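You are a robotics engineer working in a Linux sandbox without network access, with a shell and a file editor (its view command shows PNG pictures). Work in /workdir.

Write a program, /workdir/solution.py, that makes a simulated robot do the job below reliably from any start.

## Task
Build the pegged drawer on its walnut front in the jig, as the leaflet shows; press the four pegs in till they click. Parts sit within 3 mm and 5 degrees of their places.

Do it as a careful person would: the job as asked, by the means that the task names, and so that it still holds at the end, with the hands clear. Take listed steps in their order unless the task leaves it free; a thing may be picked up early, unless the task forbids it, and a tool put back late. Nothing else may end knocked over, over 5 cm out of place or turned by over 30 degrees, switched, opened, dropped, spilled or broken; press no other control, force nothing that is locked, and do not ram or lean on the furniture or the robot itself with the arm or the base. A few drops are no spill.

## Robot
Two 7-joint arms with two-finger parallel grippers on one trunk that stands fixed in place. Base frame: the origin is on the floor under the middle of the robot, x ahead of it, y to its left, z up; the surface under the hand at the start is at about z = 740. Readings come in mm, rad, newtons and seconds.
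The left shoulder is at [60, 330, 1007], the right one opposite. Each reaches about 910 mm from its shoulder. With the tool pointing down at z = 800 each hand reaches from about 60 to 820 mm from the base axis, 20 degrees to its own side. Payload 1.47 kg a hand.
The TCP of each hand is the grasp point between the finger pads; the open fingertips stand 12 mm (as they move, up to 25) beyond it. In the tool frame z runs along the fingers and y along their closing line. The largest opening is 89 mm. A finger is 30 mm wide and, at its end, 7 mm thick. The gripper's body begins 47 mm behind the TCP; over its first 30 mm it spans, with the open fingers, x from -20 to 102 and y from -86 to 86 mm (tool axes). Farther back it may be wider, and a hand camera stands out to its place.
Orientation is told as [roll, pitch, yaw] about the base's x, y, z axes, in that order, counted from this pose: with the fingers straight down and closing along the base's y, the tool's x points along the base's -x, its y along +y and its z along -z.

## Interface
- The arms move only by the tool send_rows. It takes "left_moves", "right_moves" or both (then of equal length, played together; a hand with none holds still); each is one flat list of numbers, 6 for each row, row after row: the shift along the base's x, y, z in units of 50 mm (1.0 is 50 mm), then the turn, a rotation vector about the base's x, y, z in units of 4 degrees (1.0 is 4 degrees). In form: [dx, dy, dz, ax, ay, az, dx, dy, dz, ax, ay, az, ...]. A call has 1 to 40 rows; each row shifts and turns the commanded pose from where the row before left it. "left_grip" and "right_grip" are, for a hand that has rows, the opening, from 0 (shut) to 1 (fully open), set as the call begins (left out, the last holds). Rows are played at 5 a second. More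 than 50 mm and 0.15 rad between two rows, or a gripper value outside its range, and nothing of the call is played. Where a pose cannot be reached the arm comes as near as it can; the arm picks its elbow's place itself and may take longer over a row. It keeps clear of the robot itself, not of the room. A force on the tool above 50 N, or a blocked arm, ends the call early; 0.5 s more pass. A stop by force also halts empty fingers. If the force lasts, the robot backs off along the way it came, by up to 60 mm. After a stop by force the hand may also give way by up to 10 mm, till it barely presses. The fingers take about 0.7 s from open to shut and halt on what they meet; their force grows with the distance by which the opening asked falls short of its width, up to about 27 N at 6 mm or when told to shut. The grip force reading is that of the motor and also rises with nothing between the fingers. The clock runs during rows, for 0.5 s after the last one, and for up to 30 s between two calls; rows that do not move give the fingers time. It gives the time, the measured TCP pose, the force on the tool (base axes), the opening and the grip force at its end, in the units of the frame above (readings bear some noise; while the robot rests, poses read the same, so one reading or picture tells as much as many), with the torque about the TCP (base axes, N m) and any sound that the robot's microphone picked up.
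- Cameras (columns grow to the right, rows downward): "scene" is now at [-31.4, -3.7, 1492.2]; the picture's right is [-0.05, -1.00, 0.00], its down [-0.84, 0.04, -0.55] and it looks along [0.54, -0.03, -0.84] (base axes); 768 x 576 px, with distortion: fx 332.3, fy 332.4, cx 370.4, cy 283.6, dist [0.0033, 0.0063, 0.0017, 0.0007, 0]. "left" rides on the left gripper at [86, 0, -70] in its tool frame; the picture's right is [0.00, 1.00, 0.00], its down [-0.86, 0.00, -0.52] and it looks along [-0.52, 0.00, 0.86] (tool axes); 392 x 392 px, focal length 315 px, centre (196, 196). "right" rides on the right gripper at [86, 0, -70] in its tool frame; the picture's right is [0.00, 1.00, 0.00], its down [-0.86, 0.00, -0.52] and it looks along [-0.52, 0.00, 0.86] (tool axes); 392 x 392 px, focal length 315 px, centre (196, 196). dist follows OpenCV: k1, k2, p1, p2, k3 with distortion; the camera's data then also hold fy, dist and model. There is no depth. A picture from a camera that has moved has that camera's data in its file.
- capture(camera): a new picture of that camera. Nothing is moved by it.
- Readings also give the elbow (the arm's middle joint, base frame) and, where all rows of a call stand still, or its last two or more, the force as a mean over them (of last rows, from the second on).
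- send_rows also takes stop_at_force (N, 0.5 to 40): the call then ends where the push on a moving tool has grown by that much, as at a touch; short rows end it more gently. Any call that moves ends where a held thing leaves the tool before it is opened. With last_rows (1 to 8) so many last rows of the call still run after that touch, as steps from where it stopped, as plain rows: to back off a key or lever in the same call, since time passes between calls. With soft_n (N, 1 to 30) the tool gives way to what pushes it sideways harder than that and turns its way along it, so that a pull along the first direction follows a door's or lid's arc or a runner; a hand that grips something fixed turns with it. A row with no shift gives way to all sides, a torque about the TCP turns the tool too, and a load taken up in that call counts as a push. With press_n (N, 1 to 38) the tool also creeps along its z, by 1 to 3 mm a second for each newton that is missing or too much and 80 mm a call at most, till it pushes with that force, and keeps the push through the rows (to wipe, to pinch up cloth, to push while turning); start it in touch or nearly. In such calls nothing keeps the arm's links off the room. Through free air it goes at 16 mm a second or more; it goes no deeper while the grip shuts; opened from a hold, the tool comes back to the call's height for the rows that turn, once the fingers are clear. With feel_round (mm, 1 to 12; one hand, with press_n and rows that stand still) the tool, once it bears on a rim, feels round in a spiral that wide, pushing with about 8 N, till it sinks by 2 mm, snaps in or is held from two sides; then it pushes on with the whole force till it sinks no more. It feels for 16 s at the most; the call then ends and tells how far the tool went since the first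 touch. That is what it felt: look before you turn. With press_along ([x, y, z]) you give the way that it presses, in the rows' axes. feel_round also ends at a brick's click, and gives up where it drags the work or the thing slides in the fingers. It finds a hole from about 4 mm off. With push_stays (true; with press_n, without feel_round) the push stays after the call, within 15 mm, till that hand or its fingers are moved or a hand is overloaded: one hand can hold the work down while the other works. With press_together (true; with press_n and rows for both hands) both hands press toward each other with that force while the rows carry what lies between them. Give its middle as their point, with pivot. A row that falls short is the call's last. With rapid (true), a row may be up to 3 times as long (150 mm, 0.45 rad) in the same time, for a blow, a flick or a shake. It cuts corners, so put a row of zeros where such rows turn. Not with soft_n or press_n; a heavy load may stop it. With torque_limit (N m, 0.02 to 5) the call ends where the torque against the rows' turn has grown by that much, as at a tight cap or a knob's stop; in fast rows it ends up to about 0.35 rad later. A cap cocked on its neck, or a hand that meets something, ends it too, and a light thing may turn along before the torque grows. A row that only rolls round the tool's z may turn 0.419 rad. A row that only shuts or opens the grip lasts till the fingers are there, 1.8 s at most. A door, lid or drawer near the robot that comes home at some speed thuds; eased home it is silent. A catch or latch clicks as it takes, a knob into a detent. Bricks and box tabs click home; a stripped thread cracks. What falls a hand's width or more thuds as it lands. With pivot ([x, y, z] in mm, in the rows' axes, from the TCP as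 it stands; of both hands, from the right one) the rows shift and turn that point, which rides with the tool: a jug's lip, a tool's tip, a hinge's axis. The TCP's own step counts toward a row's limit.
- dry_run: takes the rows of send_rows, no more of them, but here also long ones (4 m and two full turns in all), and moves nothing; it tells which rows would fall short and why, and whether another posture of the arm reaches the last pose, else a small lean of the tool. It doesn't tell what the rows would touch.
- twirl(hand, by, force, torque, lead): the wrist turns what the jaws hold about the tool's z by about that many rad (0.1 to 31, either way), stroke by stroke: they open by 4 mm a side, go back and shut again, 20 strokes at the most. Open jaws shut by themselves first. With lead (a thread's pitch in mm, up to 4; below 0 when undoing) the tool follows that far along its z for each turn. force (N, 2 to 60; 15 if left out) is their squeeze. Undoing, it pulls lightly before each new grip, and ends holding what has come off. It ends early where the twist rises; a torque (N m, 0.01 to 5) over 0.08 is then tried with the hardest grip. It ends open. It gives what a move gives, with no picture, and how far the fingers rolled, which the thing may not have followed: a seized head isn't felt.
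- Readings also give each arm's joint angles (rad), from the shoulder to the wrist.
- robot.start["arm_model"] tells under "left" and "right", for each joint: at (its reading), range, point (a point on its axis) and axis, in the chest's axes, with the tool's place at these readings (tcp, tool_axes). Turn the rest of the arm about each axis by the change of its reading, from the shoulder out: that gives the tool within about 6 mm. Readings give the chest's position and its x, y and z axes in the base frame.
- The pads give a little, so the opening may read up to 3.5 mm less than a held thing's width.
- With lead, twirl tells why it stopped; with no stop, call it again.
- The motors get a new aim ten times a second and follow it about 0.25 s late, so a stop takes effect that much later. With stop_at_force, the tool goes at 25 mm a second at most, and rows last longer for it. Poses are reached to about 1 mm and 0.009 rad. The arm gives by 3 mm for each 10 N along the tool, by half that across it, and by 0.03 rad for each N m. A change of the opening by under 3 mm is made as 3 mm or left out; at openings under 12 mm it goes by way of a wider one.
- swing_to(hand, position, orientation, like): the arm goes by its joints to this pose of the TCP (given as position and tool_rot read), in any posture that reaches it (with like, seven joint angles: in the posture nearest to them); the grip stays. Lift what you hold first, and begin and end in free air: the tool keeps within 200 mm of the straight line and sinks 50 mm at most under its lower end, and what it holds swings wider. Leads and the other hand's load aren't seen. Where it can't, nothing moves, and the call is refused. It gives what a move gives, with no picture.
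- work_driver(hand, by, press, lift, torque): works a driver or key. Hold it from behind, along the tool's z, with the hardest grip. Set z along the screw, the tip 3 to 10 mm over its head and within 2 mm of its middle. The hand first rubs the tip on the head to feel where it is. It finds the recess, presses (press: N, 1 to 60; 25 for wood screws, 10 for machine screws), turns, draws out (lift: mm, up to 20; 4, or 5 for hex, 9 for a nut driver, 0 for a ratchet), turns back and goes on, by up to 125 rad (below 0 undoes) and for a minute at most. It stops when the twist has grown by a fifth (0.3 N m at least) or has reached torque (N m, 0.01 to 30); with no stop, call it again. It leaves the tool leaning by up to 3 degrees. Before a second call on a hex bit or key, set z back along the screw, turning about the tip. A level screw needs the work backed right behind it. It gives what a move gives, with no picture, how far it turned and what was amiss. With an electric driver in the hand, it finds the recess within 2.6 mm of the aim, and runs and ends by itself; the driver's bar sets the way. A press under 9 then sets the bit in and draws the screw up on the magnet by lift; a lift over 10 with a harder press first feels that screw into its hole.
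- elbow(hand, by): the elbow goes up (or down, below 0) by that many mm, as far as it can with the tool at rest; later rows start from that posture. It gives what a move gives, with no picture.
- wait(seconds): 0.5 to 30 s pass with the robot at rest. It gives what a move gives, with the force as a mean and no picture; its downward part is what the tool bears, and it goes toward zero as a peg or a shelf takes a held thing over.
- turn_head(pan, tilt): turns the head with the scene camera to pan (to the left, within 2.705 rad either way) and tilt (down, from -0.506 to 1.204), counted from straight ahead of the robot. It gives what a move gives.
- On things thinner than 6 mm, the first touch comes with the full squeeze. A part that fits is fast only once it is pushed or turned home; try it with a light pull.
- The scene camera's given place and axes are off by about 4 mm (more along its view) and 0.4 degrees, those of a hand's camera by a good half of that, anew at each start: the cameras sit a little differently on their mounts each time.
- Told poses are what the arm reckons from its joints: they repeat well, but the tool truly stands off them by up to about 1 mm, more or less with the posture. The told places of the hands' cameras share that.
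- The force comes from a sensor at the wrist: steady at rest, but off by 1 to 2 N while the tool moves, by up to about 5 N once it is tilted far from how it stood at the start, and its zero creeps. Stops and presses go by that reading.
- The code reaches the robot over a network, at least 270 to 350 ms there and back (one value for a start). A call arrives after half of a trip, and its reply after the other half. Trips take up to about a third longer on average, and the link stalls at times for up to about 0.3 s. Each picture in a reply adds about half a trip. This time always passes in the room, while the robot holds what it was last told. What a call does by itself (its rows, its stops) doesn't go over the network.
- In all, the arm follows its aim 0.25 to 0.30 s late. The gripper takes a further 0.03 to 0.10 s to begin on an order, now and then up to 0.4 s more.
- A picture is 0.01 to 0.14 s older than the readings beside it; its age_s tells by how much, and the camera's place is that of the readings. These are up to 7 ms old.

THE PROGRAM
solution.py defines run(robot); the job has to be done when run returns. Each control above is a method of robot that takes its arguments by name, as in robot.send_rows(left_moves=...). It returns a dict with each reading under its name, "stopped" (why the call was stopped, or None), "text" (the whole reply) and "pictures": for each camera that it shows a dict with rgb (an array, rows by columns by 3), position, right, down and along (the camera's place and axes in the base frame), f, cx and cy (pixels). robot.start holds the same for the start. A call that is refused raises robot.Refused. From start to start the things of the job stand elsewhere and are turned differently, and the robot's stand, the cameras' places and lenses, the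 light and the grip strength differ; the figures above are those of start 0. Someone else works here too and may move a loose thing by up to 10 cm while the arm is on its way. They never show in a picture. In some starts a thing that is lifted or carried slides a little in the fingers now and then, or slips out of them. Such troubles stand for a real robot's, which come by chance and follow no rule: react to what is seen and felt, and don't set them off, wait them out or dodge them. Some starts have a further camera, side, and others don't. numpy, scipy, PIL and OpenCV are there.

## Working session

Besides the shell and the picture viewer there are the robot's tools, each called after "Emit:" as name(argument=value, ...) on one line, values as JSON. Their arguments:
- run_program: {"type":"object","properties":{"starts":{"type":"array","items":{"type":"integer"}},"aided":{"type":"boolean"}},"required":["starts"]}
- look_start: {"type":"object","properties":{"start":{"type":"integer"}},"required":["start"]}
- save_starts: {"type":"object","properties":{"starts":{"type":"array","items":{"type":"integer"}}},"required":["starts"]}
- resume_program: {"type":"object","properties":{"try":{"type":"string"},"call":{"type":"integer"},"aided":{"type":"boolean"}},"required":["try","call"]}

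Start 0 reads:
clock: 0.0
left_position: [389.4, 249.1, 1086.6]
left_tool_rot: [0.0, -0.001, -0.004]
left_wrist_force: [0.0, 0.0, 0.0]
left_moment: [0.0, 0.0, 0.0]
left_width: 88.8
left_gripper_force: 0.0
left_joint angles: [1.447, -0.799, -0.777, 2.108, -0.531, 1.653, -2.346]
left_elbow: [74.1, 517.1, 1237.9]
right_position: [382.2, -86.5, 1083.2]
right_tool_rot: [0.0, 0.0, -0.002]
right_wrist_force: [0.0, 0.0, 0.0]
right_moment: [0.0, 0.0, 0.0]
right_width: 88.8
right_gripper_force: 0.1
right_joint angles: [0.806, -0.255, -0.136, 1.972, -0.035, 1.422, -2.461]
right_elbow: [49.0, -352.2, 1304.0]
chest position: [-0.1, 0.2, 1006.9]
chest axes: [[1.0, 0.0, 0.0], [0.0, 1.0, 0.0], [0.0, 0.0, 1.0]]
head pan, tilt: [-0.052, 0.995]
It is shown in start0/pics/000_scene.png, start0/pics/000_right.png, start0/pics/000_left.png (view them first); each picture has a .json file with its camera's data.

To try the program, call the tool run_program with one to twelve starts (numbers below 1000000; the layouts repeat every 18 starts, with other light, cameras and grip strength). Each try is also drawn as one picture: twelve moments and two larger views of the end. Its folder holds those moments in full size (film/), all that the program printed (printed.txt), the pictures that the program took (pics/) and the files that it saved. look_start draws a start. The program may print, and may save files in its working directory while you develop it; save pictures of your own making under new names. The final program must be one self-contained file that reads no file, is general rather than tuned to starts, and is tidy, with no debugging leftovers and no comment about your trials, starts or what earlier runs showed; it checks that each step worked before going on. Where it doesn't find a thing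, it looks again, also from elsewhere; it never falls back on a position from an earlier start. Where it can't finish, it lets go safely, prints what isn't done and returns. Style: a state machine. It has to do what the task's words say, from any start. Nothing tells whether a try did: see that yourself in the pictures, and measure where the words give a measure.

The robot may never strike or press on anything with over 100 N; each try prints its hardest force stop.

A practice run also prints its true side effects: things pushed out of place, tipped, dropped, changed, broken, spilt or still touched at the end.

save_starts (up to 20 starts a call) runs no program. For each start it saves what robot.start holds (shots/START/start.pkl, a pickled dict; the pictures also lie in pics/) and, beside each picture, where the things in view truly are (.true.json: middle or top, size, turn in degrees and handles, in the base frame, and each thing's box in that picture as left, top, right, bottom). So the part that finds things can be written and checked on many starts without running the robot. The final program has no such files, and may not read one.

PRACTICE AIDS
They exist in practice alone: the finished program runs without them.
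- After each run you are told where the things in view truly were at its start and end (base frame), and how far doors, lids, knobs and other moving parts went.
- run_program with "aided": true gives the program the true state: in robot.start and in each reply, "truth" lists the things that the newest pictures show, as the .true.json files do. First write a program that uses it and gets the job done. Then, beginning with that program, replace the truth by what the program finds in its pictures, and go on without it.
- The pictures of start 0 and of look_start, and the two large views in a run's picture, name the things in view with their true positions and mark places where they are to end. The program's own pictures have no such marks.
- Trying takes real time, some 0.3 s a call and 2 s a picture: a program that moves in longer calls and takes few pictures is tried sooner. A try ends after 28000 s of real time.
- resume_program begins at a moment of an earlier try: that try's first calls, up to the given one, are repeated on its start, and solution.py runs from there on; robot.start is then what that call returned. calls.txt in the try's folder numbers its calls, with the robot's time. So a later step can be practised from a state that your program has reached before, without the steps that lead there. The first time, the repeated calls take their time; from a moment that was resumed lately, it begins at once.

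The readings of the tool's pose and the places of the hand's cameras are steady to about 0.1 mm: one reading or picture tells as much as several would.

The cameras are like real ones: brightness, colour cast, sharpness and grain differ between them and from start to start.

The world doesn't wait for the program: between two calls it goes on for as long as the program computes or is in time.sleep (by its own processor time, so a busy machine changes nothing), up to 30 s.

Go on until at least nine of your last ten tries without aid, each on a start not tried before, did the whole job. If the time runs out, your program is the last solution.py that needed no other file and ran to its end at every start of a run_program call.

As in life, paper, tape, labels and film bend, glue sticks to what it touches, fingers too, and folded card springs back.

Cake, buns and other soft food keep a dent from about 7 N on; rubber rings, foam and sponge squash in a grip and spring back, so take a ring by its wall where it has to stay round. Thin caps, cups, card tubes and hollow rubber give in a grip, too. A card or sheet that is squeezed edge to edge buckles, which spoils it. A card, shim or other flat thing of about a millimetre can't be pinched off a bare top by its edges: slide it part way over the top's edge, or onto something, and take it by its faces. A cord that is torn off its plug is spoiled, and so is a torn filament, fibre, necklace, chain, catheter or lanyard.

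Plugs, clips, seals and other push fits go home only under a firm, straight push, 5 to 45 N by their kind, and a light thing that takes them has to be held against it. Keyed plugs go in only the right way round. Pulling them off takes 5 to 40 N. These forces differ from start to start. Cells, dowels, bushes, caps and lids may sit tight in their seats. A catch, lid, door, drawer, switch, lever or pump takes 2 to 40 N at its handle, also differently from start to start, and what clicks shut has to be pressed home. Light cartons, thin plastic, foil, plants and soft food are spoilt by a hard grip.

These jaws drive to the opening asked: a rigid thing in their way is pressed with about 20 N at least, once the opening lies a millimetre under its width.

```bash
cd /workdir; ls -laR . | head -50; cat start0/pics/*.json; nproc; free -g; python3 -V
```

```text
.:
total 16
drwxr-xr-x  4 agent agent 4096 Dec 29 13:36 .
drwxr-xr-x 22 root  root  4096 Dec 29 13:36 ..
drwxr-xr-x  2 agent agent 4096 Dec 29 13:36 pics
drwxr-xr-x  3 agent agent 4096 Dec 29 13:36 start0

./pics:
total 8
drwxr-xr-x 2 agent agent 4096 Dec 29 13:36 .
drwxr-xr-x 4 agent agent 4096 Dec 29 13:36 ..

./start0:
total 12
drwxr-xr-x 3 agent agent 4096 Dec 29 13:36 .
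drwxr-xr-x 4 agent agent 4096 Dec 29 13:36 ..
drwxr-xr-x 2 agent agent 4096 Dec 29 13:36 pics

./start0/pics:
total 956
drwxr-xr-x 2 agent agent   4096 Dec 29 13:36 .
drwxr-xr-x 3 agent agent   4096 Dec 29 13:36 ..
-rw-r--r-- 1 agent agent    192 Jan  1  1970 000_left.json
-rw-r--r-- 1 agent agent 187009 Jan  1  1970 000_left.png
-rw-r--r-- 1 agent agent    193 Jan  1  1970 000_right.json
-rw-r--r-- 1 agent agent 184298 Jan  1  1970 000_right.png
-rw-r--r-- 1 agent agent    273 Jan  1  1970 000_scene.json
-rw-r--r-- 1 agent agent 581760 Jan  1  1970 000_scene.png
{"position": [304.3, 249.3, 1156.8], "right": [0.0021, 1.0, 0.0004], "down": [0.8558, -0.002, 0.5173], "along": [0.5173, -0.0007, -0.8558], "f": 315.4, "cx": 196.0, "cy": 196.0, "age_s": 0.04}{"position": [296.3, -86.8, 1154.1], "right": [0.0005, 1.0, 0.0005], "down": [0.8565, -0.0007, 0.5162], "along": [0.5162, 0.0001, -0.8565], "f": 315.4, "cx": 196.0, "cy": 196.0, "age_s": 0.024}{"position": [-31.4, -3.7, 1492.2], "right": [-0.0515, -0.9987, 0.0], "down": [-0.8371, 0.0432, -0.5454], "along": [0.5446, -0.0281, -0.8382], "f": 332.3, "cx": 370.4, "cy": 283.6, "fy": 332.4, "dist": [0.0033, 0.0063, 0.0017, 0.0007, 0], "model": "radial", "age_s": 0.043}2
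               total        used        free      shared  buff/cache   available
Mem:               3           0           3           0           0           3
Swap:              0           0           0
Python 3.13.15
```

View /workdir/start0/pics/000_scene.png

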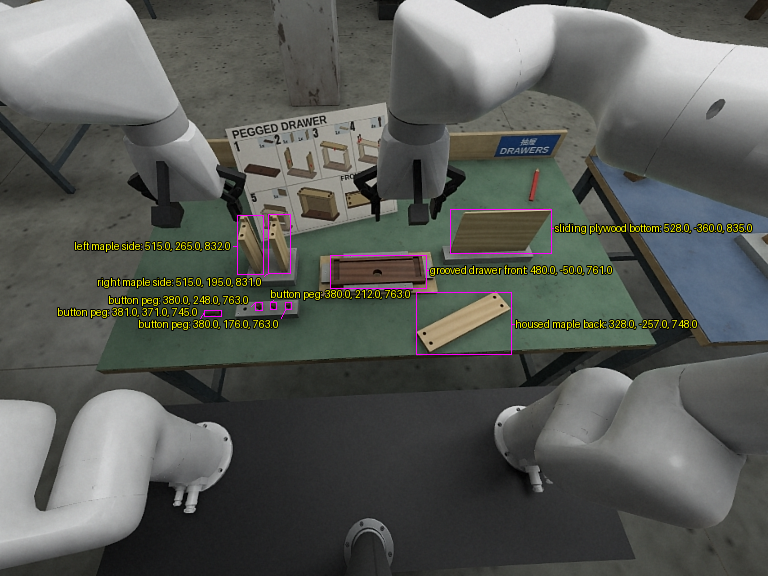

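View /workdir/start0/pics/000_right.png

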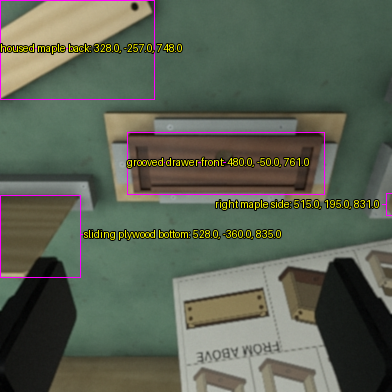

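View /workdir/start0/pics/000_left.png

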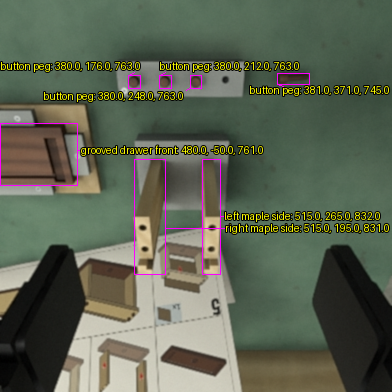

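Emit:
save_starts(starts=[0,1,2,3,4,5,6,7,8,9,10,11,12,13,14,15,16,17])

```text
shots/0: start.pkl, pics/000_scene.true.json, pics/000_right.true.json, pics/000_left.true.json
shots/1: start.pkl, pics/000_scene.true.json, pics/000_right.true.json, pics/000_left.true.json
shots/2: start.pkl, pics/000_scene.true.json, pics/000_right.true.json, pics/000_left.true.json
shots/3: start.pkl, pics/000_scene.true.json, pics/000_right.true.json, pics/000_left.true.json
shots/4: start.pkl, pics/000_scene.true.json, pics/000_right.true.json, pics/000_left.true.json
shots/5: start.pkl, pics/000_scene.true.json, pics/000_right.true.json, pics/000_left.true.json
shots/6: start.pkl, pics/000_scene.true.json, pics/000_right.true.json, pics/000_left.true.json
shots/7: start.pkl, pics/000_scene.true.json, pics/000_right.true.json, pics/000_left.true.json
shots/8: start.pkl, pics/000_scene.true.json, pics/000_right.true.json, pics/000_left.true.json
shots/9: start.pkl, pics/000_scene.true.json, pics/000_right.true.json, pics/000_left.true.json
shots/10: start.pkl, pics/000_scene.true.json, pics/000_right.true.json, pics/000_left.true.json
shots/11: start.pkl, pics/000_scene.true.json, pics/000_right.true.json, pics/000_left.true.json
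shots/12: start.pkl, pics/000_scene.true.json, pics/000_right.true.json, pics/000_left.true.json
shots/13: start.pkl, pics/000_scene.true.json, pics/000_right.true.json, pics/000_left.true.json
shots/14: start.pkl, pics/000_scene.true.json, pics/000_right.true.json, pics/000_left.true.json
shots/15: start.pkl, pics/000_scene.true.json, pics/000_right.true.json, pics/000_left.true.json
shots/16: start.pkl, pics/000_scene.true.json, pics/000_right.true.json, pics/000_left.true.json
shots/17: start.pkl, pics/000_scene.true.json, pics/000_right.true.json, pics/000_left.true.json
```

Emit:
look_start(start=1)

```text
clock: 0.0
left_position: [412.9, 208.9, 1031.4]
left_tool_rot: [0.0, 0.0, 0.0]
left_wrist_force: [0.0, 0.0, 0.0]
left_moment: [0.0, 0.0, 0.0]
left_width: 88.9
left_gripper_force: 0.0
left_joint angles: [0.665, -0.375, -0.283, 2.211, -0.106, 1.293, -2.712]
left_elbow: [22.0, 379.1, 1298.0]
right_position: [568.8, -306.8, 998.9]
right_tool_rot: [0.0, -0.002, -0.002]
right_wrist_force: [0.0, 0.0, 0.0]
right_moment: [0.0, 0.0, 0.0]
right_width: 88.9
right_gripper_force: 0.1
right_joint angles: [1.962, -0.696, -1.541, 1.772, -0.705, 1.435, -2.597]
right_elbow: [180.2, -483.0, 1232.9]
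chest position: [0.1, -0.1, 1007.1]
chest axes: [[1.0, 0.0, 0.0], [0.0, 1.0, 0.0], [0.0, 0.0, 1.0]]
head pan, tilt: [-0.112, 0.787]
pictures: runs/002_start1/pics/000_scene.png, runs/002_start1/pics/000_right.png, runs/002_start1/pics/000_left.png
```

```bash
cd /workdir; cat shots/0/pics/000_scene.true.json; echo; ls shots/*/pics | head -40; python3 -c "
import pickle
d=pickle.load(open('shots/0/start.pkl','rb'))
for k,v in d.items():
    if k=='pictures':
        for c,p in v.items(): print(c,{a:(b if a!='rgb' else b.shape) for a,b in p.items()})
    else: print(k,repr(v))
"
```

```text
{"time_s": 0.0, "things": [{"name": "left maple side", "centre": [515.0, 265.0, 832.0], "size": [15.0, 66.0, 171.0], "yaw": -90.0, "tilt": 0, "foot_top_z": [746.0, 917.0], "box": [237, 215, 263, 274]}, {"name": "right maple side", "centre": [515.0, 195.0, 831.0], "size": [15.0, 66.0, 171.0], "yaw": -90.0, "tilt": 0, "foot_top_z": [746.0, 917.0], "box": [268, 214, 290, 273]}, {"name": "housed maple back", "centre": [328.0, -257.0, 748.0], "size": [244.0, 58.0, 15.0], "yaw": -65.0, "tilt": 0, "foot_top_z": [740.0, 755.0], "box": [416, 292, 511, 354]}, {"name": "sliding plywood bottom", "centre": [528.0, -360.0, 835.0], "size": [211.0, 5.0, 178.0], "yaw": -90.0, "tilt": 1, "foot_top_z": [746.0, 924.0], "box": [450, 209, 551, 253]}, {"name": "button peg", "centre": [381.0, 371.0, 745.0], "size": [13.0, 13.0, 38.0], "yaw": 164.0, "tilt": 85, "foot_top_z": [736.0, 755.0], "box": [204, 310, 221, 316]}, {"name": "button peg", "centre": [380.0, 248.0, 763.0], "size": [13.0, 13.0, 38.0], "yaw": -90.0, "tilt": 0, "foot_top_z": [744.0, 782.0], "box": [255, 302, 262, 310]}, {"name": "button peg", "centre": [380.0, 212.0, 763.0], "size": [13.0, 13.0, 38.0], "yaw": -90.0, "tilt": 0, "foot_top_z": [744.0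, 782.0], "box": [270, 302, 276, 309]}, {"name": "button peg", "centre": [380.0, 176.0, 763.0], "size": [13.0, 13.0, 38.0], "yaw": -90.0, "tilt": 0, "foot_top_z": [744.0, 782.0], "box": [285, 302, 291, 309]}, {"name": "grooved drawer front", "centre": [480.0, -50.0, 761.0], "size": [250.0, 84.0, 18.0], "yaw": -90.0, "tilt": 0, "foot_top_z": [752.0, 770.0], "box": [330, 255, 426, 288]}]}
shots/0/pics:
000_left.json
000_left.png
000_left.true.json
000_right.json
000_right.png
000_right.true.json
000_scene.json
000_scene.png
000_scene.true.json

shots/1/pics:
000_left.json
000_left.png
000_left.true.json
000_right.json
000_right.png
000_right.true.json
000_scene.json
000_scene.png
000_scene.true.json

shots/10/pics:
000_left.json
000_left.png
000_left.true.json
000_right.json
000_right.png
000_right.true.json
000_scene.json
000_scene.png
000_scene.true.json

shots/11/pics:
000_left.json
000_left.png
000_left.true.json
000_right.json
000_right.png
000_right.true.json
stopped None
text 'clock: 0.0\nleft_position: [389.4, 249.1, 1086.6]\nleft_tool_rot: [0.0, -0.001, -0.004]\nleft_wrist_force: [0.0, 0.0, 0.0]\nleft_moment: [0.0, 0.0, 0.0]\nleft_width: 88.8\nleft_gripper_force: 0.0\nleft_joint angles: [1.447, -0.799, -0.777, 2.108, -0.531, 1.653, -2.346]\nleft_elbow: [74.1, 517.1, 1237.9]\nright_position: [382.2, -86.5, 1083.2]\nright_tool_rot: [0.0, 0.0, -0.002]\nright_wrist_force: [0.0, 0.0, 0.0]\nright_moment: [0.0, 0.0, 0.0]\nright_width: 88.8\nright_gripper_force: 0.1\nright_joint angles: [0.806, -0.255, -0.136, 1.972, -0.035, 1.422, -2.461]\nright_elbow: [49.0, -352.2, 1304.0]\nchest position: [-0.1, 0.2, 1006.9]\nchest axes: [[1.0, 0.0, 0.0], [0.0, 1.0, 0.0], [0.0, 0.0, 1.0]]\nhead pan, tilt: [-0.052, 0.995]'
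clock 0.0
left_position [389.4, 249.1, 1086.6]
left_tool_rot [0.0, -0.001, -0.004]
left_wrist_force [0.0, 0.0, 0.0]
left_moment [0.0, 0.0, 0.0]
left_width 88.8
left_gripper_force 0.0
left_joint angles [1.447, -0.799, -0.777, 2.108, -0.531, 1.653, -2.346]
left_elbow [74.1, 517.1, 1237.9]
right_position [382.2, -86.5, 1083.2]
right_tool_rot [0.0, 0.0, -0.002]
right_wrist_force [0.0, 0.0, 0.0]
right_moment [0.0, 0.0, 0.0]
right_width 88.8
right_gripper_force 0.1
right_joint angles [0.806, -0.255, -0.136, 1.972, -0.035, 1.422, -2.461]
right_elbow [49.0, -352.2, 1304.0]
chest position [-0.1, 0.2, 1006.9]
chest axes [[1.0, 0.0, 0.0], [0.0, 1.0, 0.0], [0.0, 0.0, 1.0]]
head pan, tilt [-0.052, 0.995]
scene {'position': array([ -31.4,   -3.7, 1492.2]), 'right': array([-0.0515, -0.9987,  0.    ]), 'down': array([-0.8371,  0.0432, -0.5454]), 'along': array([ 0.5446, -0.0281, -0.8382]), 'f': 332.3, 'cx': 370.4, 'cy': 283.6, 'fy': 332.4, 'dist': array([0.0033, 0.0063, 0.0017, 0.0007, 0.    ]), 'model': 'radial', 'age_s': 0.043, 'rgb': (576, 768, 3)}
right {'position': array([ 296.3,  -86.8, 1154.1]), 'right': array([5.e-04, 1.e+00, 5.e-04]), 'down': array([ 8.565e-01, -7.000e-04,  5.162e-01]), 'along': array([ 5.162e-01,  1.000e-04, -8.565e-01]), 'f': 315.4, 'cx': 196.0, 'cy': 196.0, 'age_s': 0.024, 'rgb': (392, 392, 3)}
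left {'position': array([ 304.3,  249.3, 1156.8]), 'right': array([2.1e-03, 1.0e+00, 4.0e-04]), 'down': array([ 0.8558, -0.002 ,  0.5173]), 'along': array([ 5.173e-01, -7.000e-04, -8.558e-01]), 'f': 315.4, 'cx': 196.0, 'cy': 196.0, 'age_s': 0.04, 'rgb': (392, 392, 3)}
arm_model {'left': {'at': [1.44758, -0.79919, -0.77597, 2.10836, -0.52988, 1.6523, -2.34485], 'range': [[-3.05433, 3.05433], [-2.02458, 2.05949], [-3.05433, 3.05433], [-0.05236, 3.15905], [-3.05433, 3.05433], [-1.65806, 3.10669], [-3.05433, 3.05433]], 'point': [[60.0, 330.0, 0.0], [60.0, 330.0, 0.0], [34.2, 538.4, 204.3], [73.9, 517.0, 231.2], [336.0, 303.4, 326.1], [336.0, 303.4, 326.1], [389.1, 249.0, 229.2]], 'axis': [[0.0, 0.0, -1.0], [0.9924, 0.1229, 0.0], [0.0881, -0.7114, -0.6972], [0.6484, 0.5723, -0.502], [-0.6946, 0.7146, -0.0824], [0.717, 0.6971, 0.0019], [-0.0021, -0.0005, 1.0]], 'slides': [False, False, False, False, False, False, False], 'tcp': [389.4, 249.1, 79.4], 'tool_axes': [[-1.0, 0.0027, -0.0021], [0.0027, 1.0, 0.0005], [0.0021, 0.0005, -1.0]]}, 'right': {'at': [0.80634, -0.25552, -0.13666, 1.9717, -0.03491, 1.42262, -2.46126], 'range': [[-3.05433, 3.05433], [-2.02458, 2.05949], [-3.05433, 3.05433], [-0.05236, 3.15905], [-3.05433, 3.05433], [-1.65806, 3.10669], [-3.05433, 3.05433]], 'point': [[60.0, -330.0, 0.0], [60.0, -330.0, 0.0], [8.7, -383.5, 283.5], [48.7, -352.1, 296.6], [322.9, -134.2, 322.9], [322.9, -134.2, 322.9], [382.1, -86.5, 226.0]], 'axis': [[0.0, 0.0, 1.0], [-0.7218, 0.6922, 0.0], [-0.1749, -0.1824, 0.9675], [-0.6238, 0.7808, 0.0344], [0.7697, 0.6213, -0.147], [-0.6281, 0.7781, 0.0], [0.0005, 0.0004, -1.0]], 'slides': [False, False, False, False, False, False, False], 'tcp': [382.2, -86.4, 76.2], 'tool_axes': [[-1.0, 0.0012, -0.0005], [0.0012, 1.0, 0.0004], [0.0005, 0.0004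, -1.0]]}}
```

View /workdir/runs/002_start1/pics/000_scene.png

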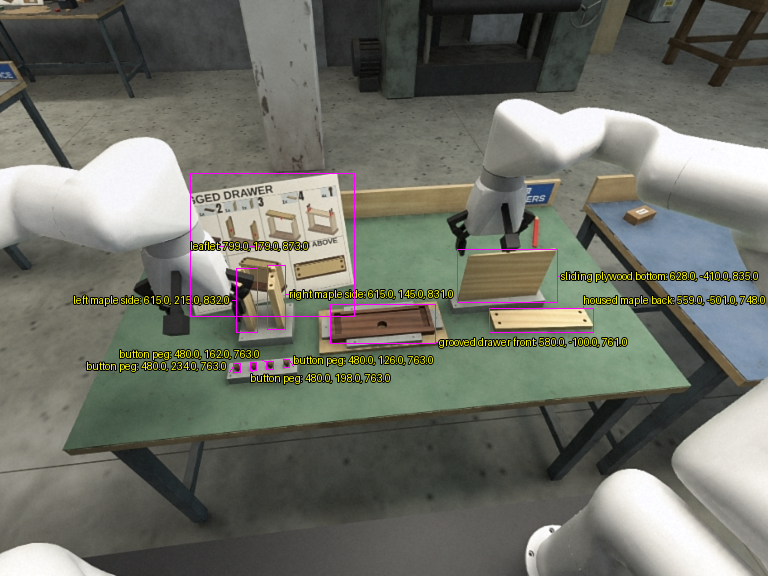

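```bash
cd /workdir; python3 -c "
import json,pickle,glob
for s in range(18):
    d=pickle.load(open(f'shots/{s}/start.pkl','rb'))
    print('---',s,list(d['pictures'].keys()),d['left_position'],d['right_position'],d['head pan, tilt'],d['pictures']['scene']['position'],d['pictures']['scene']['f'],d['chest position'])
    seen={}
    for f in glob.glob(f'shots/{s}/pics/*.true.json'):
        for t in json.load(open(f))['things']:
            seen[(t['name'],tuple(t['centre']))]=t
    for k,t in sorted(seen.items()):
        print('   ',t['name'],t['centre'],t['size'],t['yaw'],t['tilt'],t['foot_top_z'])
"
```

```text
--- 0 ['scene', 'right', 'left'] [389.4, 249.1, 1086.6] [382.2, -86.5, 1083.2] [-0.052, 0.995] [ -31.4   -3.7 1492.2] 332.3 [-0.1, 0.2, 1006.9]
    button peg [380.0, 176.0, 763.0] [13.0, 13.0, 38.0] -90.0 0 [744.0, 782.0]
    button peg [380.0, 212.0, 763.0] [13.0, 13.0, 38.0] -90.0 0 [744.0, 782.0]
    button peg [380.0, 248.0, 763.0] [13.0, 13.0, 38.0] -90.0 0 [744.0, 782.0]
    button peg [381.0, 371.0, 745.0] [13.0, 13.0, 38.0] 164.0 85 [736.0, 755.0]
    grooved drawer front [480.0, -50.0, 761.0] [250.0, 84.0, 18.0] -90.0 0 [752.0, 770.0]
    housed maple back [328.0, -257.0, 748.0] [244.0, 58.0, 15.0] -65.0 0 [740.0, 755.0]
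    left maple side [515.0, 265.0, 832.0] [15.0, 66.0, 171.0] -90.0 0 [746.0, 917.0]
    right maple side [515.0, 195.0, 831.0] [15.0, 66.0, 171.0] -90.0 0 [746.0, 917.0]
    sliding plywood bottom [528.0, -360.0, 835.0] [211.0, 5.0, 178.0] -90.0 1 [746.0, 924.0]
--- 1 ['scene', 'right', 'left'] [412.9, 208.9, 1031.4] [568.8, -306.8, 998.9] [-0.112, 0.787] [ -20.4   -9.1 1508. ] 388.3 [0.1, -0.1, 1007.1]
    button peg [480.0, 126.0, 763.0] [13.0, 13.0, 38.0] -90.0 0 [744.0, 782.0]
    button peg [480.0, 162.0, 763.0] [13.0, 13.0, 38.0] -90.0 0 [744.0, 782.0]
    button peg [480.0, 198.0, 763.0] [13.0, 13.0, 38.0] -90.0 0 [744.0, 782.0]
    button peg [480.0, 234.0, 763.0] [13.0, 13.0, 38.0] -90.0 0 [744.0, 782.0]
    grooved drawer front [580.0, -100.0, 761.0] [250.0, 84.0, 18.0] -90.0 0 [752.0, 770.0]
    housed maple back [559.0, -501.0, 748.0] [244.0, 58.0, 15.0] -94.0 0 [740.0, 755.0]
    leaflet [799.0, 179.0, 873.0] [420.0, 193.0, 265.0] -80.0 0 [740.0, 1005.0]
    left maple side [615.0, 215.0, 832.0] [15.0, 66.0, 171.0] -90.0 0 [746.0, 917.0]
    right maple side [615.0, 145.0, 831.0] [15.0, 66.0, 171.0] -90.0 0 [746.0, 917.0]
    sliding plywood bottom [628.0, -410.0, 835.0] [211.0, 5.0, 178.0] -90.0 1 [746.0, 924.0]
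--- 2 ['scene', 'right', 'left'] [419.6, 196.3, 1056.2] [449.3, -112.1, 992.6] [-0.15, 0.862] [ -24.6  -11.8 1501.9] 407.4 [-0.1, 0.1, 1007.0]
    button peg [480.0, 176.0, 763.0] [13.0, 13.0, 38.0] -90.0 0 [744.0, 782.0]
    button peg [480.0, 212.0, 763.0] [13.0, 13.0, 38.0] -90.0 0 [744.0, 782.0]
    button peg [480.0, 248.0, 763.0] [13.0, 13.0, 38.0] -90.0 0 [744.0, 782.0]
    button peg [532.0, 347.0, 745.0] [13.0, 13.0, 38.0] 59.0 85 [736.0, 755.0]
    grooved drawer front [580.0, -50.0, 761.0] [250.0, 84.0, 18.0] -90.0 0 [752.0, 770.0]
    housed maple back [508.0, -489.0, 748.0] [244.0, 58.0, 15.0] -114.0 0 [740.0, 755.0]
    leaflet [798.0, 211.0, 873.0] [420.0, 193.0, 265.0] -95.0 0 [740.0, 1005.0]
    left maple side [615.0, 265.0, 832.0] [15.0, 66.0, 171.0] -90.0 0 [746.0, 917.0]
    right maple side [615.0, 195.0, 831.0] [15.0, 66.0, 171.0] -90.0 0 [746.0, 917.0]
    sliding plywood bottom [628.0, -360.0, 835.0] [211.0, 5.0, 178.0] -90.0 1 [746.0, 924.0]
--- 3 ['scene', 'right', 'left'] [389.2, 346.0, 1080.7] [389.4, -39.1, 1065.1] [-0.106, 1.016] [ -33.1   -7.4 1490.7] 317.2 [0.2, 0.1, 1007.0]
    button peg [330.0, 226.0, 763.0] [13.0, 13.0, 38.0] -90.0 0 [744.0, 782.0]
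    button peg [330.0, 262.0, 763.0] [13.0, 13.0, 38.0] -90.0 0 [744.0, 782.0]
    button peg [330.0, 298.0, 763.0] [13.0, 13.0, 38.0] -90.0 0 [744.0, 782.0]
    button peg [330.0, 334.0, 763.0] [13.0, 13.0, 38.0] -90.0 0 [744.0, 782.0]
    grooved drawer front [430.0, 0.0, 761.0] [250.0, 84.0, 18.0] -90.0 0 [752.0, 770.0]
    housed maple back [330.0, -425.0, 748.0] [244.0, 58.0, 15.0] -5.0 0 [740.0, 755.0]
    leaflet [712.0, 189.0, 873.0] [420.0, 193.0, 265.0] -87.0 0 [740.0, 1005.0]
    left maple side [465.0, 315.0, 832.0] [15.0, 66.0, 171.0] -90.0 0 [746.0, 917.0]
    right maple side [465.0, 245.0, 831.0] [15.0, 66.0, 171.0] -90.0 0 [746.0, 917.0]
    sliding plywood bottom [478.0, -310.0, 835.0] [211.0, 5.0, 178.0] -90.0 1 [746.0, 924.0]
--- 4 ['scene', 'right', 'left'] [408.9, 494.2, 1000.5] [462.9, 5.5, 1099.5] [0.024, 0.939] [ -28.     1.8 1496.2] 290.4 [0.1, 0.1, 1007.1]
    button peg [372.0, 299.0, 745.0] [13.0, 13.0, 38.0] 134.0 85 [736.0, 755.0]
    button peg [430.0, 362.0, 763.0] [13.0, 13.0, 38.0] -90.0 0 [744.0, 782.0]
    button peg [430.0, 398.0, 763.0] [13.0, 13.0, 38.0] -90.0 0 [744.0, 782.0]
    button peg [430.0, 434.0, 763.0] [13.0, 13.0, 38.0] -90.0 0 [744.0, 782.0]
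    grooved drawer front [530.0, 100.0, 761.0] [250.0, 84.0, 18.0] -90.0 0 [752.0, 770.0]
    housed maple back [729.0, -96.0, 748.0] [244.0, 58.0, 15.0] 61.0 0 [740.0, 755.0]
    left maple side [565.0, 415.0, 832.0] [15.0, 66.0, 171.0] -90.0 0 [746.0, 917.0]
    right maple side [565.0, 345.0, 831.0] [15.0, 66.0, 171.0] -90.0 0 [746.0, 917.0]
    sliding plywood bottom [578.0, -210.0, 835.0] [211.0, 5.0, 178.0] -90.0 1 [746.0, 924.0]
--- 5 ['scene', 'right', 'left'] [440.0, 143.5, 998.6] [410.8, -212.8, 1046.5] [-0.208, 0.955] [ -30.5  -15.1 1495. ] 299.2 [0.0, -0.1, 1007.0]
    button peg [380.0, 126.0, 763.0] [13.0, 13.0, 38.0] -90.0 0 [744.0, 782.0]
    button peg [380.0, 162.0, 763.0] [13.0, 13.0, 38.0] -90.0 0 [744.0, 782.0]
    button peg [380.0, 198.0, 763.0] [13.0, 13.0, 38.0] -90.0 0 [744.0, 782.0]
    button peg [380.0, 234.0, 763.0] [13.0, 13.0, 38.0] -90.0 0 [744.0, 782.0]
    grooved drawer front [480.0, -100.0, 761.0] [250.0, 84.0, 18.0] -90.0 0 [752.0, 770.0]
    housed maple back [439.0, -514.0, 748.0] [244.0, 58.0, 15.0] 81.0 0 [740.0, 755.0]
    leaflet [797.0, -51.0, 873.0] [420.0, 193.0, 265.0] -98.0 0 [740.0, 1005.0]
    left maple side [515.0, 215.0, 832.0] [15.0, 66.0, 171.0] -90.0 0 [746.0, 917.0]
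    right maple side [515.0, 145.0, 831.0] [15.0, 66.0, 171.0] -90.0 0 [746.0, 917.0]
    sliding plywood bottom [528.0, -410.0, 835.0] [211.0, 5.0, 178.0] -90.0 1 [746.0, 924.0]
--- 6 ['scene', 'right', 'left'] [363.3, 527.3, 1101.3] [457.4, 70.2, 1021.5] [0.08, 1.028] [ -33.7    5.5 1489.7] 360.7 [-0.0, 0.0, 1007.1]
    button peg [330.0, 276.0, 763.0] [13.0, 13.0, 38.0] -90.0 0 [744.0, 782.0]
    button peg [330.0, 312.0, 763.0] [13.0, 13.0, 38.0] -90.0 0 [744.0, 782.0]
    button peg [330.0, 348.0, 763.0] [13.0, 13.0, 38.0] -90.0 0 [744.0, 782.0]
    button peg [343.0, 425.0, 745.0] [13.0, 13.0, 38.0] -139.0 85 [736.0, 755.0]
    grooved drawer front [430.0, 50.0, 761.0] [250.0, 84.0, 18.0] -90.0 0 [752.0, 770.0]
    housed maple back [299.0, -75.0, 748.0] [244.0, 58.0, 15.0] 103.0 0 [740.0, 755.0]
    leaflet [622.0, 156.0, 873.0] [420.0, 193.0, 265.0] -88.0 0 [740.0, 1005.0]
    left maple side [465.0, 365.0, 832.0] [15.0, 66.0, 171.0] -90.0 0 [746.0, 917.0]
    right maple side [465.0, 295.0, 831.0] [15.0, 66.0, 171.0] -90.0 0 [746.0, 917.0]
    sliding plywood bottom [478.0, -260.0, 835.0] [211.0, 5.0, 178.0] -90.0 1 [746.0, 924.0]
--- 7 ['scene', 'right', 'left'] [531.0, 400.3, 998.1] [541.6, -16.0, 991.8] [-0.239, 1.018] [ -34.9  -16.4 1490.5] 292.5 [-0.1, -0.1, 1006.9]
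    button peg [258.0, 121.0, 745.0] [13.0, 13.0, 38.0] -55.0 85 [736.0, 755.0]
    button peg [330.0, 262.0, 763.0] [13.0, 13.0, 38.0] -90.0 0 [744.0, 782.0]
    button peg [330.0, 298.0, 763.0] [13.0, 13.0, 38.0] -90.0 0 [744.0, 782.0]
    button peg [330.0, 334.0, 763.0] [13.0, 13.0, 38.0] -90.0 0 [744.0, 782.0]
    grooved drawer front [430.0, 0.0, 761.0] [250.0, 84.0, 18.0] -90.0 0 [752.0, 770.0]
    housed maple back [356.0, -374.0, 748.0] [244.0, 58.0, 15.0] 97.0 0 [740.0, 755.0]
    leaflet [707.0, 80.0, 873.0] [420.0, 193.0, 265.0] -92.0 0 [740.0, 1005.0]
    left maple side [465.0, 315.0, 832.0] [15.0, 66.0, 171.0] -90.0 0 [746.0, 917.0]
    right maple side [465.0, 245.0, 831.0] [15.0, 66.0, 171.0] -90.0 0 [746.0, 917.0]
    sliding plywood bottom [478.0, -310.0, 835.0] [211.0, 5.0, 178.0] -90.0 1 [746.0, 924.0]
--- 8 ['scene', 'right', 'left'] [348.4, 305.4, 1099.2] [462.0, -16.8, 1014.3] [-0.031, 0.993] [ -31.3   -2.1 1492.1] 375.0 [-0.1, 0.1, 1006.8]
    button peg [380.0, 262.0, 763.0] [13.0, 13.0, 38.0] -90.0 0 [744.0, 782.0]
    button peg [380.0, 298.0, 763.0] [13.0, 13.0, 38.0] -90.0 0 [744.0, 782.0]
    button peg [380.0, 334.0, 763.0] [13.0, 13.0, 38.0] -90.0 0 [744.0, 782.0]
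    button peg [451.0, 196.0, 745.0] [13.0, 13.0, 38.0] 77.0 85 [736.0, 755.0]
    grooved drawer front [480.0, 0.0, 761.0] [250.0, 84.0, 18.0] -90.0 0 [752.0, 770.0]
    housed maple back [317.0, -81.0, 748.0] [244.0, 58.0, 15.0] -76.0 0 [740.0, 755.0]
    leaflet [716.0, 72.0, 873.0] [420.0, 193.0, 265.0] -105.0 0 [740.0, 1005.0]
    left maple side [515.0, 315.0, 832.0] [15.0, 66.0, 171.0] -90.0 0 [746.0, 917.0]
    right maple side [515.0, 245.0, 831.0] [15.0, 66.0, 171.0] -90.0 0 [746.0, 917.0]
    sliding plywood bottom [528.0, -310.0, 835.0] [211.0, 5.0, 178.0] -90.0 1 [746.0, 924.0]
--- 9 ['scene', 'right', 'left'] [461.9, 339.7, 1036.2] [384.8, -72.6, 1090.2] [-0.161, 0.946] [ -29.3  -11.8 1495.6] 299.4 [-0.1, 0.0, 1006.9]
    button peg [366.0, 55.0, 745.0] [13.0, 13.0, 38.0] 124.0 85 [736.0, 755.0]
    button peg [380.0, 262.0, 763.0] [13.0, 13.0, 38.0] -90.0 0 [744.0, 782.0]
    button peg [380.0, 298.0, 763.0] [13.0, 13.0, 38.0] -90.0 0 [744.0, 782.0]
    button peg [380.0, 334.0, 763.0] [13.0, 13.0, 38.0] -90.0 0 [744.0, 782.0]
    grooved drawer front [480.0, 0.0, 761.0] [250.0, 84.0, 18.0] -90.0 0 [752.0, 770.0]
    housed maple back [410.0, -435.0, 748.0] [244.0, 58.0, 15.0] 56.0 0 [740.0, 755.0]
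    leaflet [686.0, 120.0, 873.0] [420.0, 193.0, 265.0] -89.0 0 [740.0, 1005.0]
    left maple side [515.0, 315.0, 832.0] [15.0, 66.0, 171.0] -90.0 0 [746.0, 917.0]
    right maple side [515.0, 245.0, 831.0] [15.0, 66.0, 171.0] -90.0 0 [746.0, 917.0]
    sliding plywood bottom [528.0, -310.0, 835.0] [211.0, 5.0, 178.0] -90.0 1 [746.0, 924.0]
--- 10 ['scene', 'right', 'left'] [460.4, 247.1, 1030.3] [370.6, -126.2, 1088.9] [-0.26, 0.979] [ -32.7  -18.4 1493.2] 377.3 [-0.0, -0.0, 1006.8]
    button peg [330.0, 176.0, 763.0] [13.0, 13.0, 38.0] -90.0 0 [744.0, 782.0]
    button peg [330.0, 212.0, 763.0] [13.0, 13.0, 38.0] -90.0 0 [744.0, 782.0]
    button peg [330.0, 248.0, 763.0] [13.0, 13.0, 38.0] -90.0 0 [744.0, 782.0]
    button peg [330.0, 284.0, 763.0] [13.0, 13.0, 38.0] -90.0 0 [744.0, 782.0]
    grooved drawer front [430.0, -50.0, 761.0] [250.0, 84.0, 18.0] -90.0 0 [752.0, 770.0]
    housed maple back [349.0, -430.0, 748.0] [244.0, 58.0, 15.0] -127.0 0 [740.0, 755.0]
    leaflet [694.0, 199.0, 873.0] [420.0, 193.0, 265.0] -81.0 0 [740.0, 1005.0]
    left maple side [465.0, 265.0, 832.0] [15.0, 66.0, 171.0] -90.0 0 [746.0, 917.0]
    right maple side [465.0, 195.0, 831.0] [15.0, 66.0, 171.0] -90.0 0 [746.0, 917.0]
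    sliding plywood bottom [478.0, -360.0, 835.0] [211.0, 5.0, 178.0] -90.0 1 [746.0, 924.0]
--- 11 ['scene', 'right', 'left'] [435.1, 416.9, 1017.2] [462.4, -12.4, 992.0] [-0.061, 1.035] [ -34.1   -4.2 1489.2] 319.6 [0.1, 0.1, 1006.9]
    button peg [326.0, 195.0, 745.0] [13.0, 13.0, 38.0] 92.0 85 [736.0, 755.0]
    button peg [330.0, 262.0, 763.0] [13.0, 13.0, 38.0] -90.0 0 [744.0, 782.0]
    button peg [330.0, 298.0, 763.0] [13.0, 13.0, 38.0] -90.0 0 [744.0, 782.0]
    button peg [330.0, 334.0, 763.0] [13.0, 13.0, 38.0] -90.0 0 [744.0, 782.0]
    grooved drawer front [430.0, 0.0, 761.0] [250.0, 84.0, 18.0] -90.0 0 [752.0, 770.0]
    housed maple back [335.0, -284.0, 748.0] [244.0, 58.0, 15.0] 27.0 0 [740.0, 755.0]
    leaflet [690.0, 44.0, 873.0] [420.0, 193.0, 265.0] -100.0 0 [740.0, 1005.0]
    left maple side [465.0, 315.0, 832.0] [15.0, 66.0, 171.0] -90.0 0 [746.0, 917.0]
    right maple side [465.0, 245.0, 831.0] [15.0, 66.0, 171.0] -90.0 0 [746.0, 917.0]
    sliding plywood bottom [478.0, -310.0, 835.0] [211.0, 5.0, 178.0] -90.0 1 [746.0, 924.0]
--- 12 ['scene', 'right', 'left'] [443.3, 336.6, 1046.8] [455.3, -81.8, 1035.7] [-0.148, 0.932] [ -28.4  -10.9 1496.7] 411.4 [-0.0, 0.1, 1007.1]
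    button peg [380.0, 176.0, 763.0] [13.0, 13.0, 38.0] -90.0 0 [744.0, 782.0]
    button peg [380.0, 212.0, 763.0] [13.0, 13.0, 38.0] -90.0 0 [744.0, 782.0]
    button peg [380.0, 248.0, 763.0] [13.0, 13.0, 38.0] -90.0 0 [744.0, 782.0]
    button peg [380.0, 284.0, 763.0] [13.0, 13.0, 38.0] -90.0 0 [744.0, 782.0]
    grooved drawer front [480.0, -50.0, 761.0] [250.0, 84.0, 18.0] -90.0 0 [752.0, 770.0]
    housed maple back [647.0, -109.0, 748.0] [244.0, 58.0, 15.0] -105.0 0 [740.0, 755.0]
    leaflet [832.0, 28.0, 873.0] [420.0, 193.0, 265.0] -90.0 0 [740.0, 1005.0]
    left maple side [515.0, 265.0, 832.0] [15.0, 66.0, 171.0] -90.0 0 [746.0, 917.0]
    right maple side [515.0, 195.0, 831.0] [15.0, 66.0, 171.0] -90.0 0 [746.0, 917.0]
    sliding plywood bottom [528.0, -360.0, 835.0] [211.0, 5.0, 178.0] -90.0 1 [746.0, 924.0]
--- 13 ['scene', 'right', 'left'] [389.2, 481.6, 1074.5] [390.3, 26.0, 1056.6] [0.023, 1.038] [ -34.1    1.5 1489.1] 326.4 [0.0, 0.1, 1007.0]
    button peg [330.0, 240.0, 745.0] [13.0, 13.0, 38.0] 72.0 85 [736.0, 755.0]
    button peg [330.0, 312.0, 763.0] [13.0, 13.0, 38.0] -90.0 0 [744.0, 782.0]
    button peg [330.0, 348.0, 763.0] [13.0, 13.0, 38.0] -90.0 0 [744.0, 782.0]
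    button peg [330.0, 384.0, 763.0] [13.0, 13.0, 38.0] -90.0 0 [744.0, 782.0]
    grooved drawer front [430.0, 50.0, 761.0] [250.0, 84.0, 18.0] -90.0 0 [752.0, 770.0]
    housed maple back [293.0, -71.0, 748.0] [244.0, 58.0, 15.0] -70.0 0 [740.0, 755.0]
    leaflet [725.0, 169.0, 873.0] [420.0, 193.0, 265.0] -89.0 0 [740.0, 1005.0]
    left maple side [465.0, 365.0, 832.0] [15.0, 66.0, 171.0] -90.0 0 [746.0, 917.0]
    right maple side [465.0, 295.0, 831.0] [15.0, 66.0, 171.0] -90.0 0 [746.0, 917.0]
    sliding plywood bottom [478.0, -260.0, 835.0] [211.0, 5.0, 178.0] -90.0 1 [746.0, 924.0]
--- 14 ['scene', 'right', 'left'] [439.5, 145.9, 1064.9] [458.5, -314.0, 1045.8] [-0.372, 0.881] [ -30.   -28.1 1500.5] 389.3 [0.0, 0.1, 1007.0]
    button peg [470.0, 172.0, 745.0] [13.0, 13.0, 38.0] 90.0 85 [736.0, 755.0]
    button peg [480.0, 26.0, 763.0] [13.0, 13.0, 38.0] -90.0 0 [744.0, 782.0]
    button peg [480.0, 62.0, 763.0] [13.0, 13.0, 38.0] -90.0 0 [744.0, 782.0]
    button peg [480.0, 98.0, 763.0] [13.0, 13.0, 38.0] -90.0 0 [744.0, 782.0]
    grooved drawer front [580.0, -200.0, 761.0] [250.0, 84.0, 18.0] -90.0 0 [752.0, 770.0]
    housed maple back [484.0, -586.0, 748.0] [244.0, 58.0, 15.0] -27.0 0 [740.0, 755.0]
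    left maple side [615.0, 115.0, 832.0] [15.0, 66.0, 171.0] -90.0 0 [746.0, 917.0]
    right maple side [615.0, 45.0, 831.0] [15.0, 66.0, 171.0] -90.0 0 [746.0, 917.0]
    sliding plywood bottom [628.0, -510.0, 835.0] [211.0, 5.0, 178.0] -90.0 1 [746.0, 924.0]
--- 15 ['scene', 'right', 'left'] [471.8, 260.3, 997.7] [449.2, -111.9, 1011.3] [-0.119, 0.899] [ -26.1   -9.  1499.2] 359.7 [0.0, -0.2, 1006.8]
    button peg [419.0, 271.0, 745.0] [13.0, 13.0, 38.0] -45.0 85 [736.0, 755.0]
    button peg [480.0, 176.0, 763.0] [13.0, 13.0, 38.0] -90.0 0 [744.0, 782.0]
    button peg [480.0, 212.0, 763.0] [13.0, 13.0, 38.0] -90.0 0 [744.0, 782.0]
    button peg [480.0, 248.0, 763.0] [13.0, 13.0, 38.0] -90.0 0 [744.0, 782.0]
    grooved drawer front [580.0, -50.0, 761.0] [250.0, 84.0, 18.0] -90.0 0 [752.0, 770.0]
    housed maple back [510.0, -407.0, 748.0] [244.0, 58.0, 15.0] 76.0 0 [740.0, 755.0]
    leaflet [823.0, 239.0, 873.0] [420.0, 193.0, 265.0] -100.0 0 [740.0, 1005.0]
    left maple side [615.0, 265.0, 832.0] [15.0, 66.0, 171.0] -90.0 0 [746.0, 917.0]
    right maple side [615.0, 195.0, 831.0] [15.0, 66.0, 171.0] -90.0 0 [746.0, 917.0]
    sliding plywood bottom [628.0, -360.0, 835.0] [211.0, 5.0, 178.0] -90.0 1 [746.0, 924.0]
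--- 16 ['scene', 'right', 'left'] [389.2, 250.7, 1096.0] [449.6, -109.6, 1035.3] [-0.134, 0.93] [ -28.2  -10.  1496.7] 349.3 [0.1, -0.1, 1007.0]
    button peg [380.0, 176.0, 763.0] [13.0, 13.0, 38.0] -90.0 0 [744.0, 782.0]
    button peg [380.0, 212.0, 763.0] [13.0, 13.0, 38.0] -90.0 0 [744.0, 782.0]
    button peg [380.0, 248.0, 763.0] [13.0, 13.0, 38.0] -90.0 0 [744.0, 782.0]
    button peg [380.0, 284.0, 763.0] [13.0, 13.0, 38.0] -90.0 0 [744.0, 782.0]
    grooved drawer front [480.0, -50.0, 761.0] [250.0, 84.0, 18.0] -90.0 0 [752.0, 770.0]
    housed maple back [612.0, -164.0, 748.0] [244.0, 58.0, 15.0] -87.0 0 [740.0, 755.0]
    left maple side [515.0, 265.0, 832.0] [15.0, 66.0, 171.0] -90.0 0 [746.0, 917.0]
    right maple side [515.0, 195.0, 831.0] [15.0, 66.0, 171.0] -90.0 0 [746.0, 917.0]
    sliding plywood bottom [528.0, -360.0, 835.0] [211.0, 5.0, 178.0] -90.0 1 [746.0, 924.0]
--- 17 ['scene', 'right', 'left'] [490.5, 394.9, 1059.8] [503.2, -89.8, 1036.6] [-0.063, 1.012] [ -32.6   -4.4 1490.8] 317.8 [-0.0, 0.1, 1007.0]
    button peg [257.0, 340.0, 745.0] [13.0, 13.0, 38.0] -29.0 85 [736.0, 755.0]
    button peg [330.0, 226.0, 763.0] [13.0, 13.0, 38.0] -90.0 0 [744.0, 782.0]
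    button peg [330.0, 262.0, 763.0] [13.0, 13.0, 38.0] -90.0 0 [744.0, 782.0]
    button peg [330.0, 298.0, 763.0] [13.0, 13.0, 38.0] -90.0 0 [744.0, 782.0]
    grooved drawer front [430.0, 0.0, 761.0] [250.0, 84.0, 18.0] -90.0 0 [752.0, 770.0]
    housed maple back [342.0, -348.0, 748.0] [244.0, 58.0, 15.0] -116.0 0 [740.0, 755.0]
    leaflet [646.0, 262.0, 873.0] [420.0, 193.0, 265.0] -84.0 0 [740.0, 1005.0]
    left maple side [465.0, 315.0, 832.0] [15.0, 66.0, 171.0] -90.0 0 [746.0, 917.0]
    right maple side [465.0, 245.0, 831.0] [15.0, 66.0, 171.0] -90.0 0 [746.0, 917.0]
    sliding plywood bottom [478.0, -310.0, 835.0] [211.0, 5.0, 178.0] -90.0 1 [746.0, 924.0]
```

```bash
cd /workdir; mkdir -p tmp; python3 -c "
import pickle,cv2,numpy as np
ims=[]
for s in range(18):
    d=pickle.load(open(f'shots/{s}/start.pkl','rb'))
    im=d['pictures']['scene']['rgb'][:,:,::-1].copy()
    cv2.putText(im,str(s),(10,40),0,1.2,(0,255,255),2)
    ims.append(im)
for k in range(3):
    a=ims[6*k:6*k+6]
    cv2.imwrite(f'tmp/m{k}.png',np.vstack([np.hstack(a[0:2]),np.hstack(a[2:4]),np.hstack(a[4:6])]))
"
```

```text
(no output)
```

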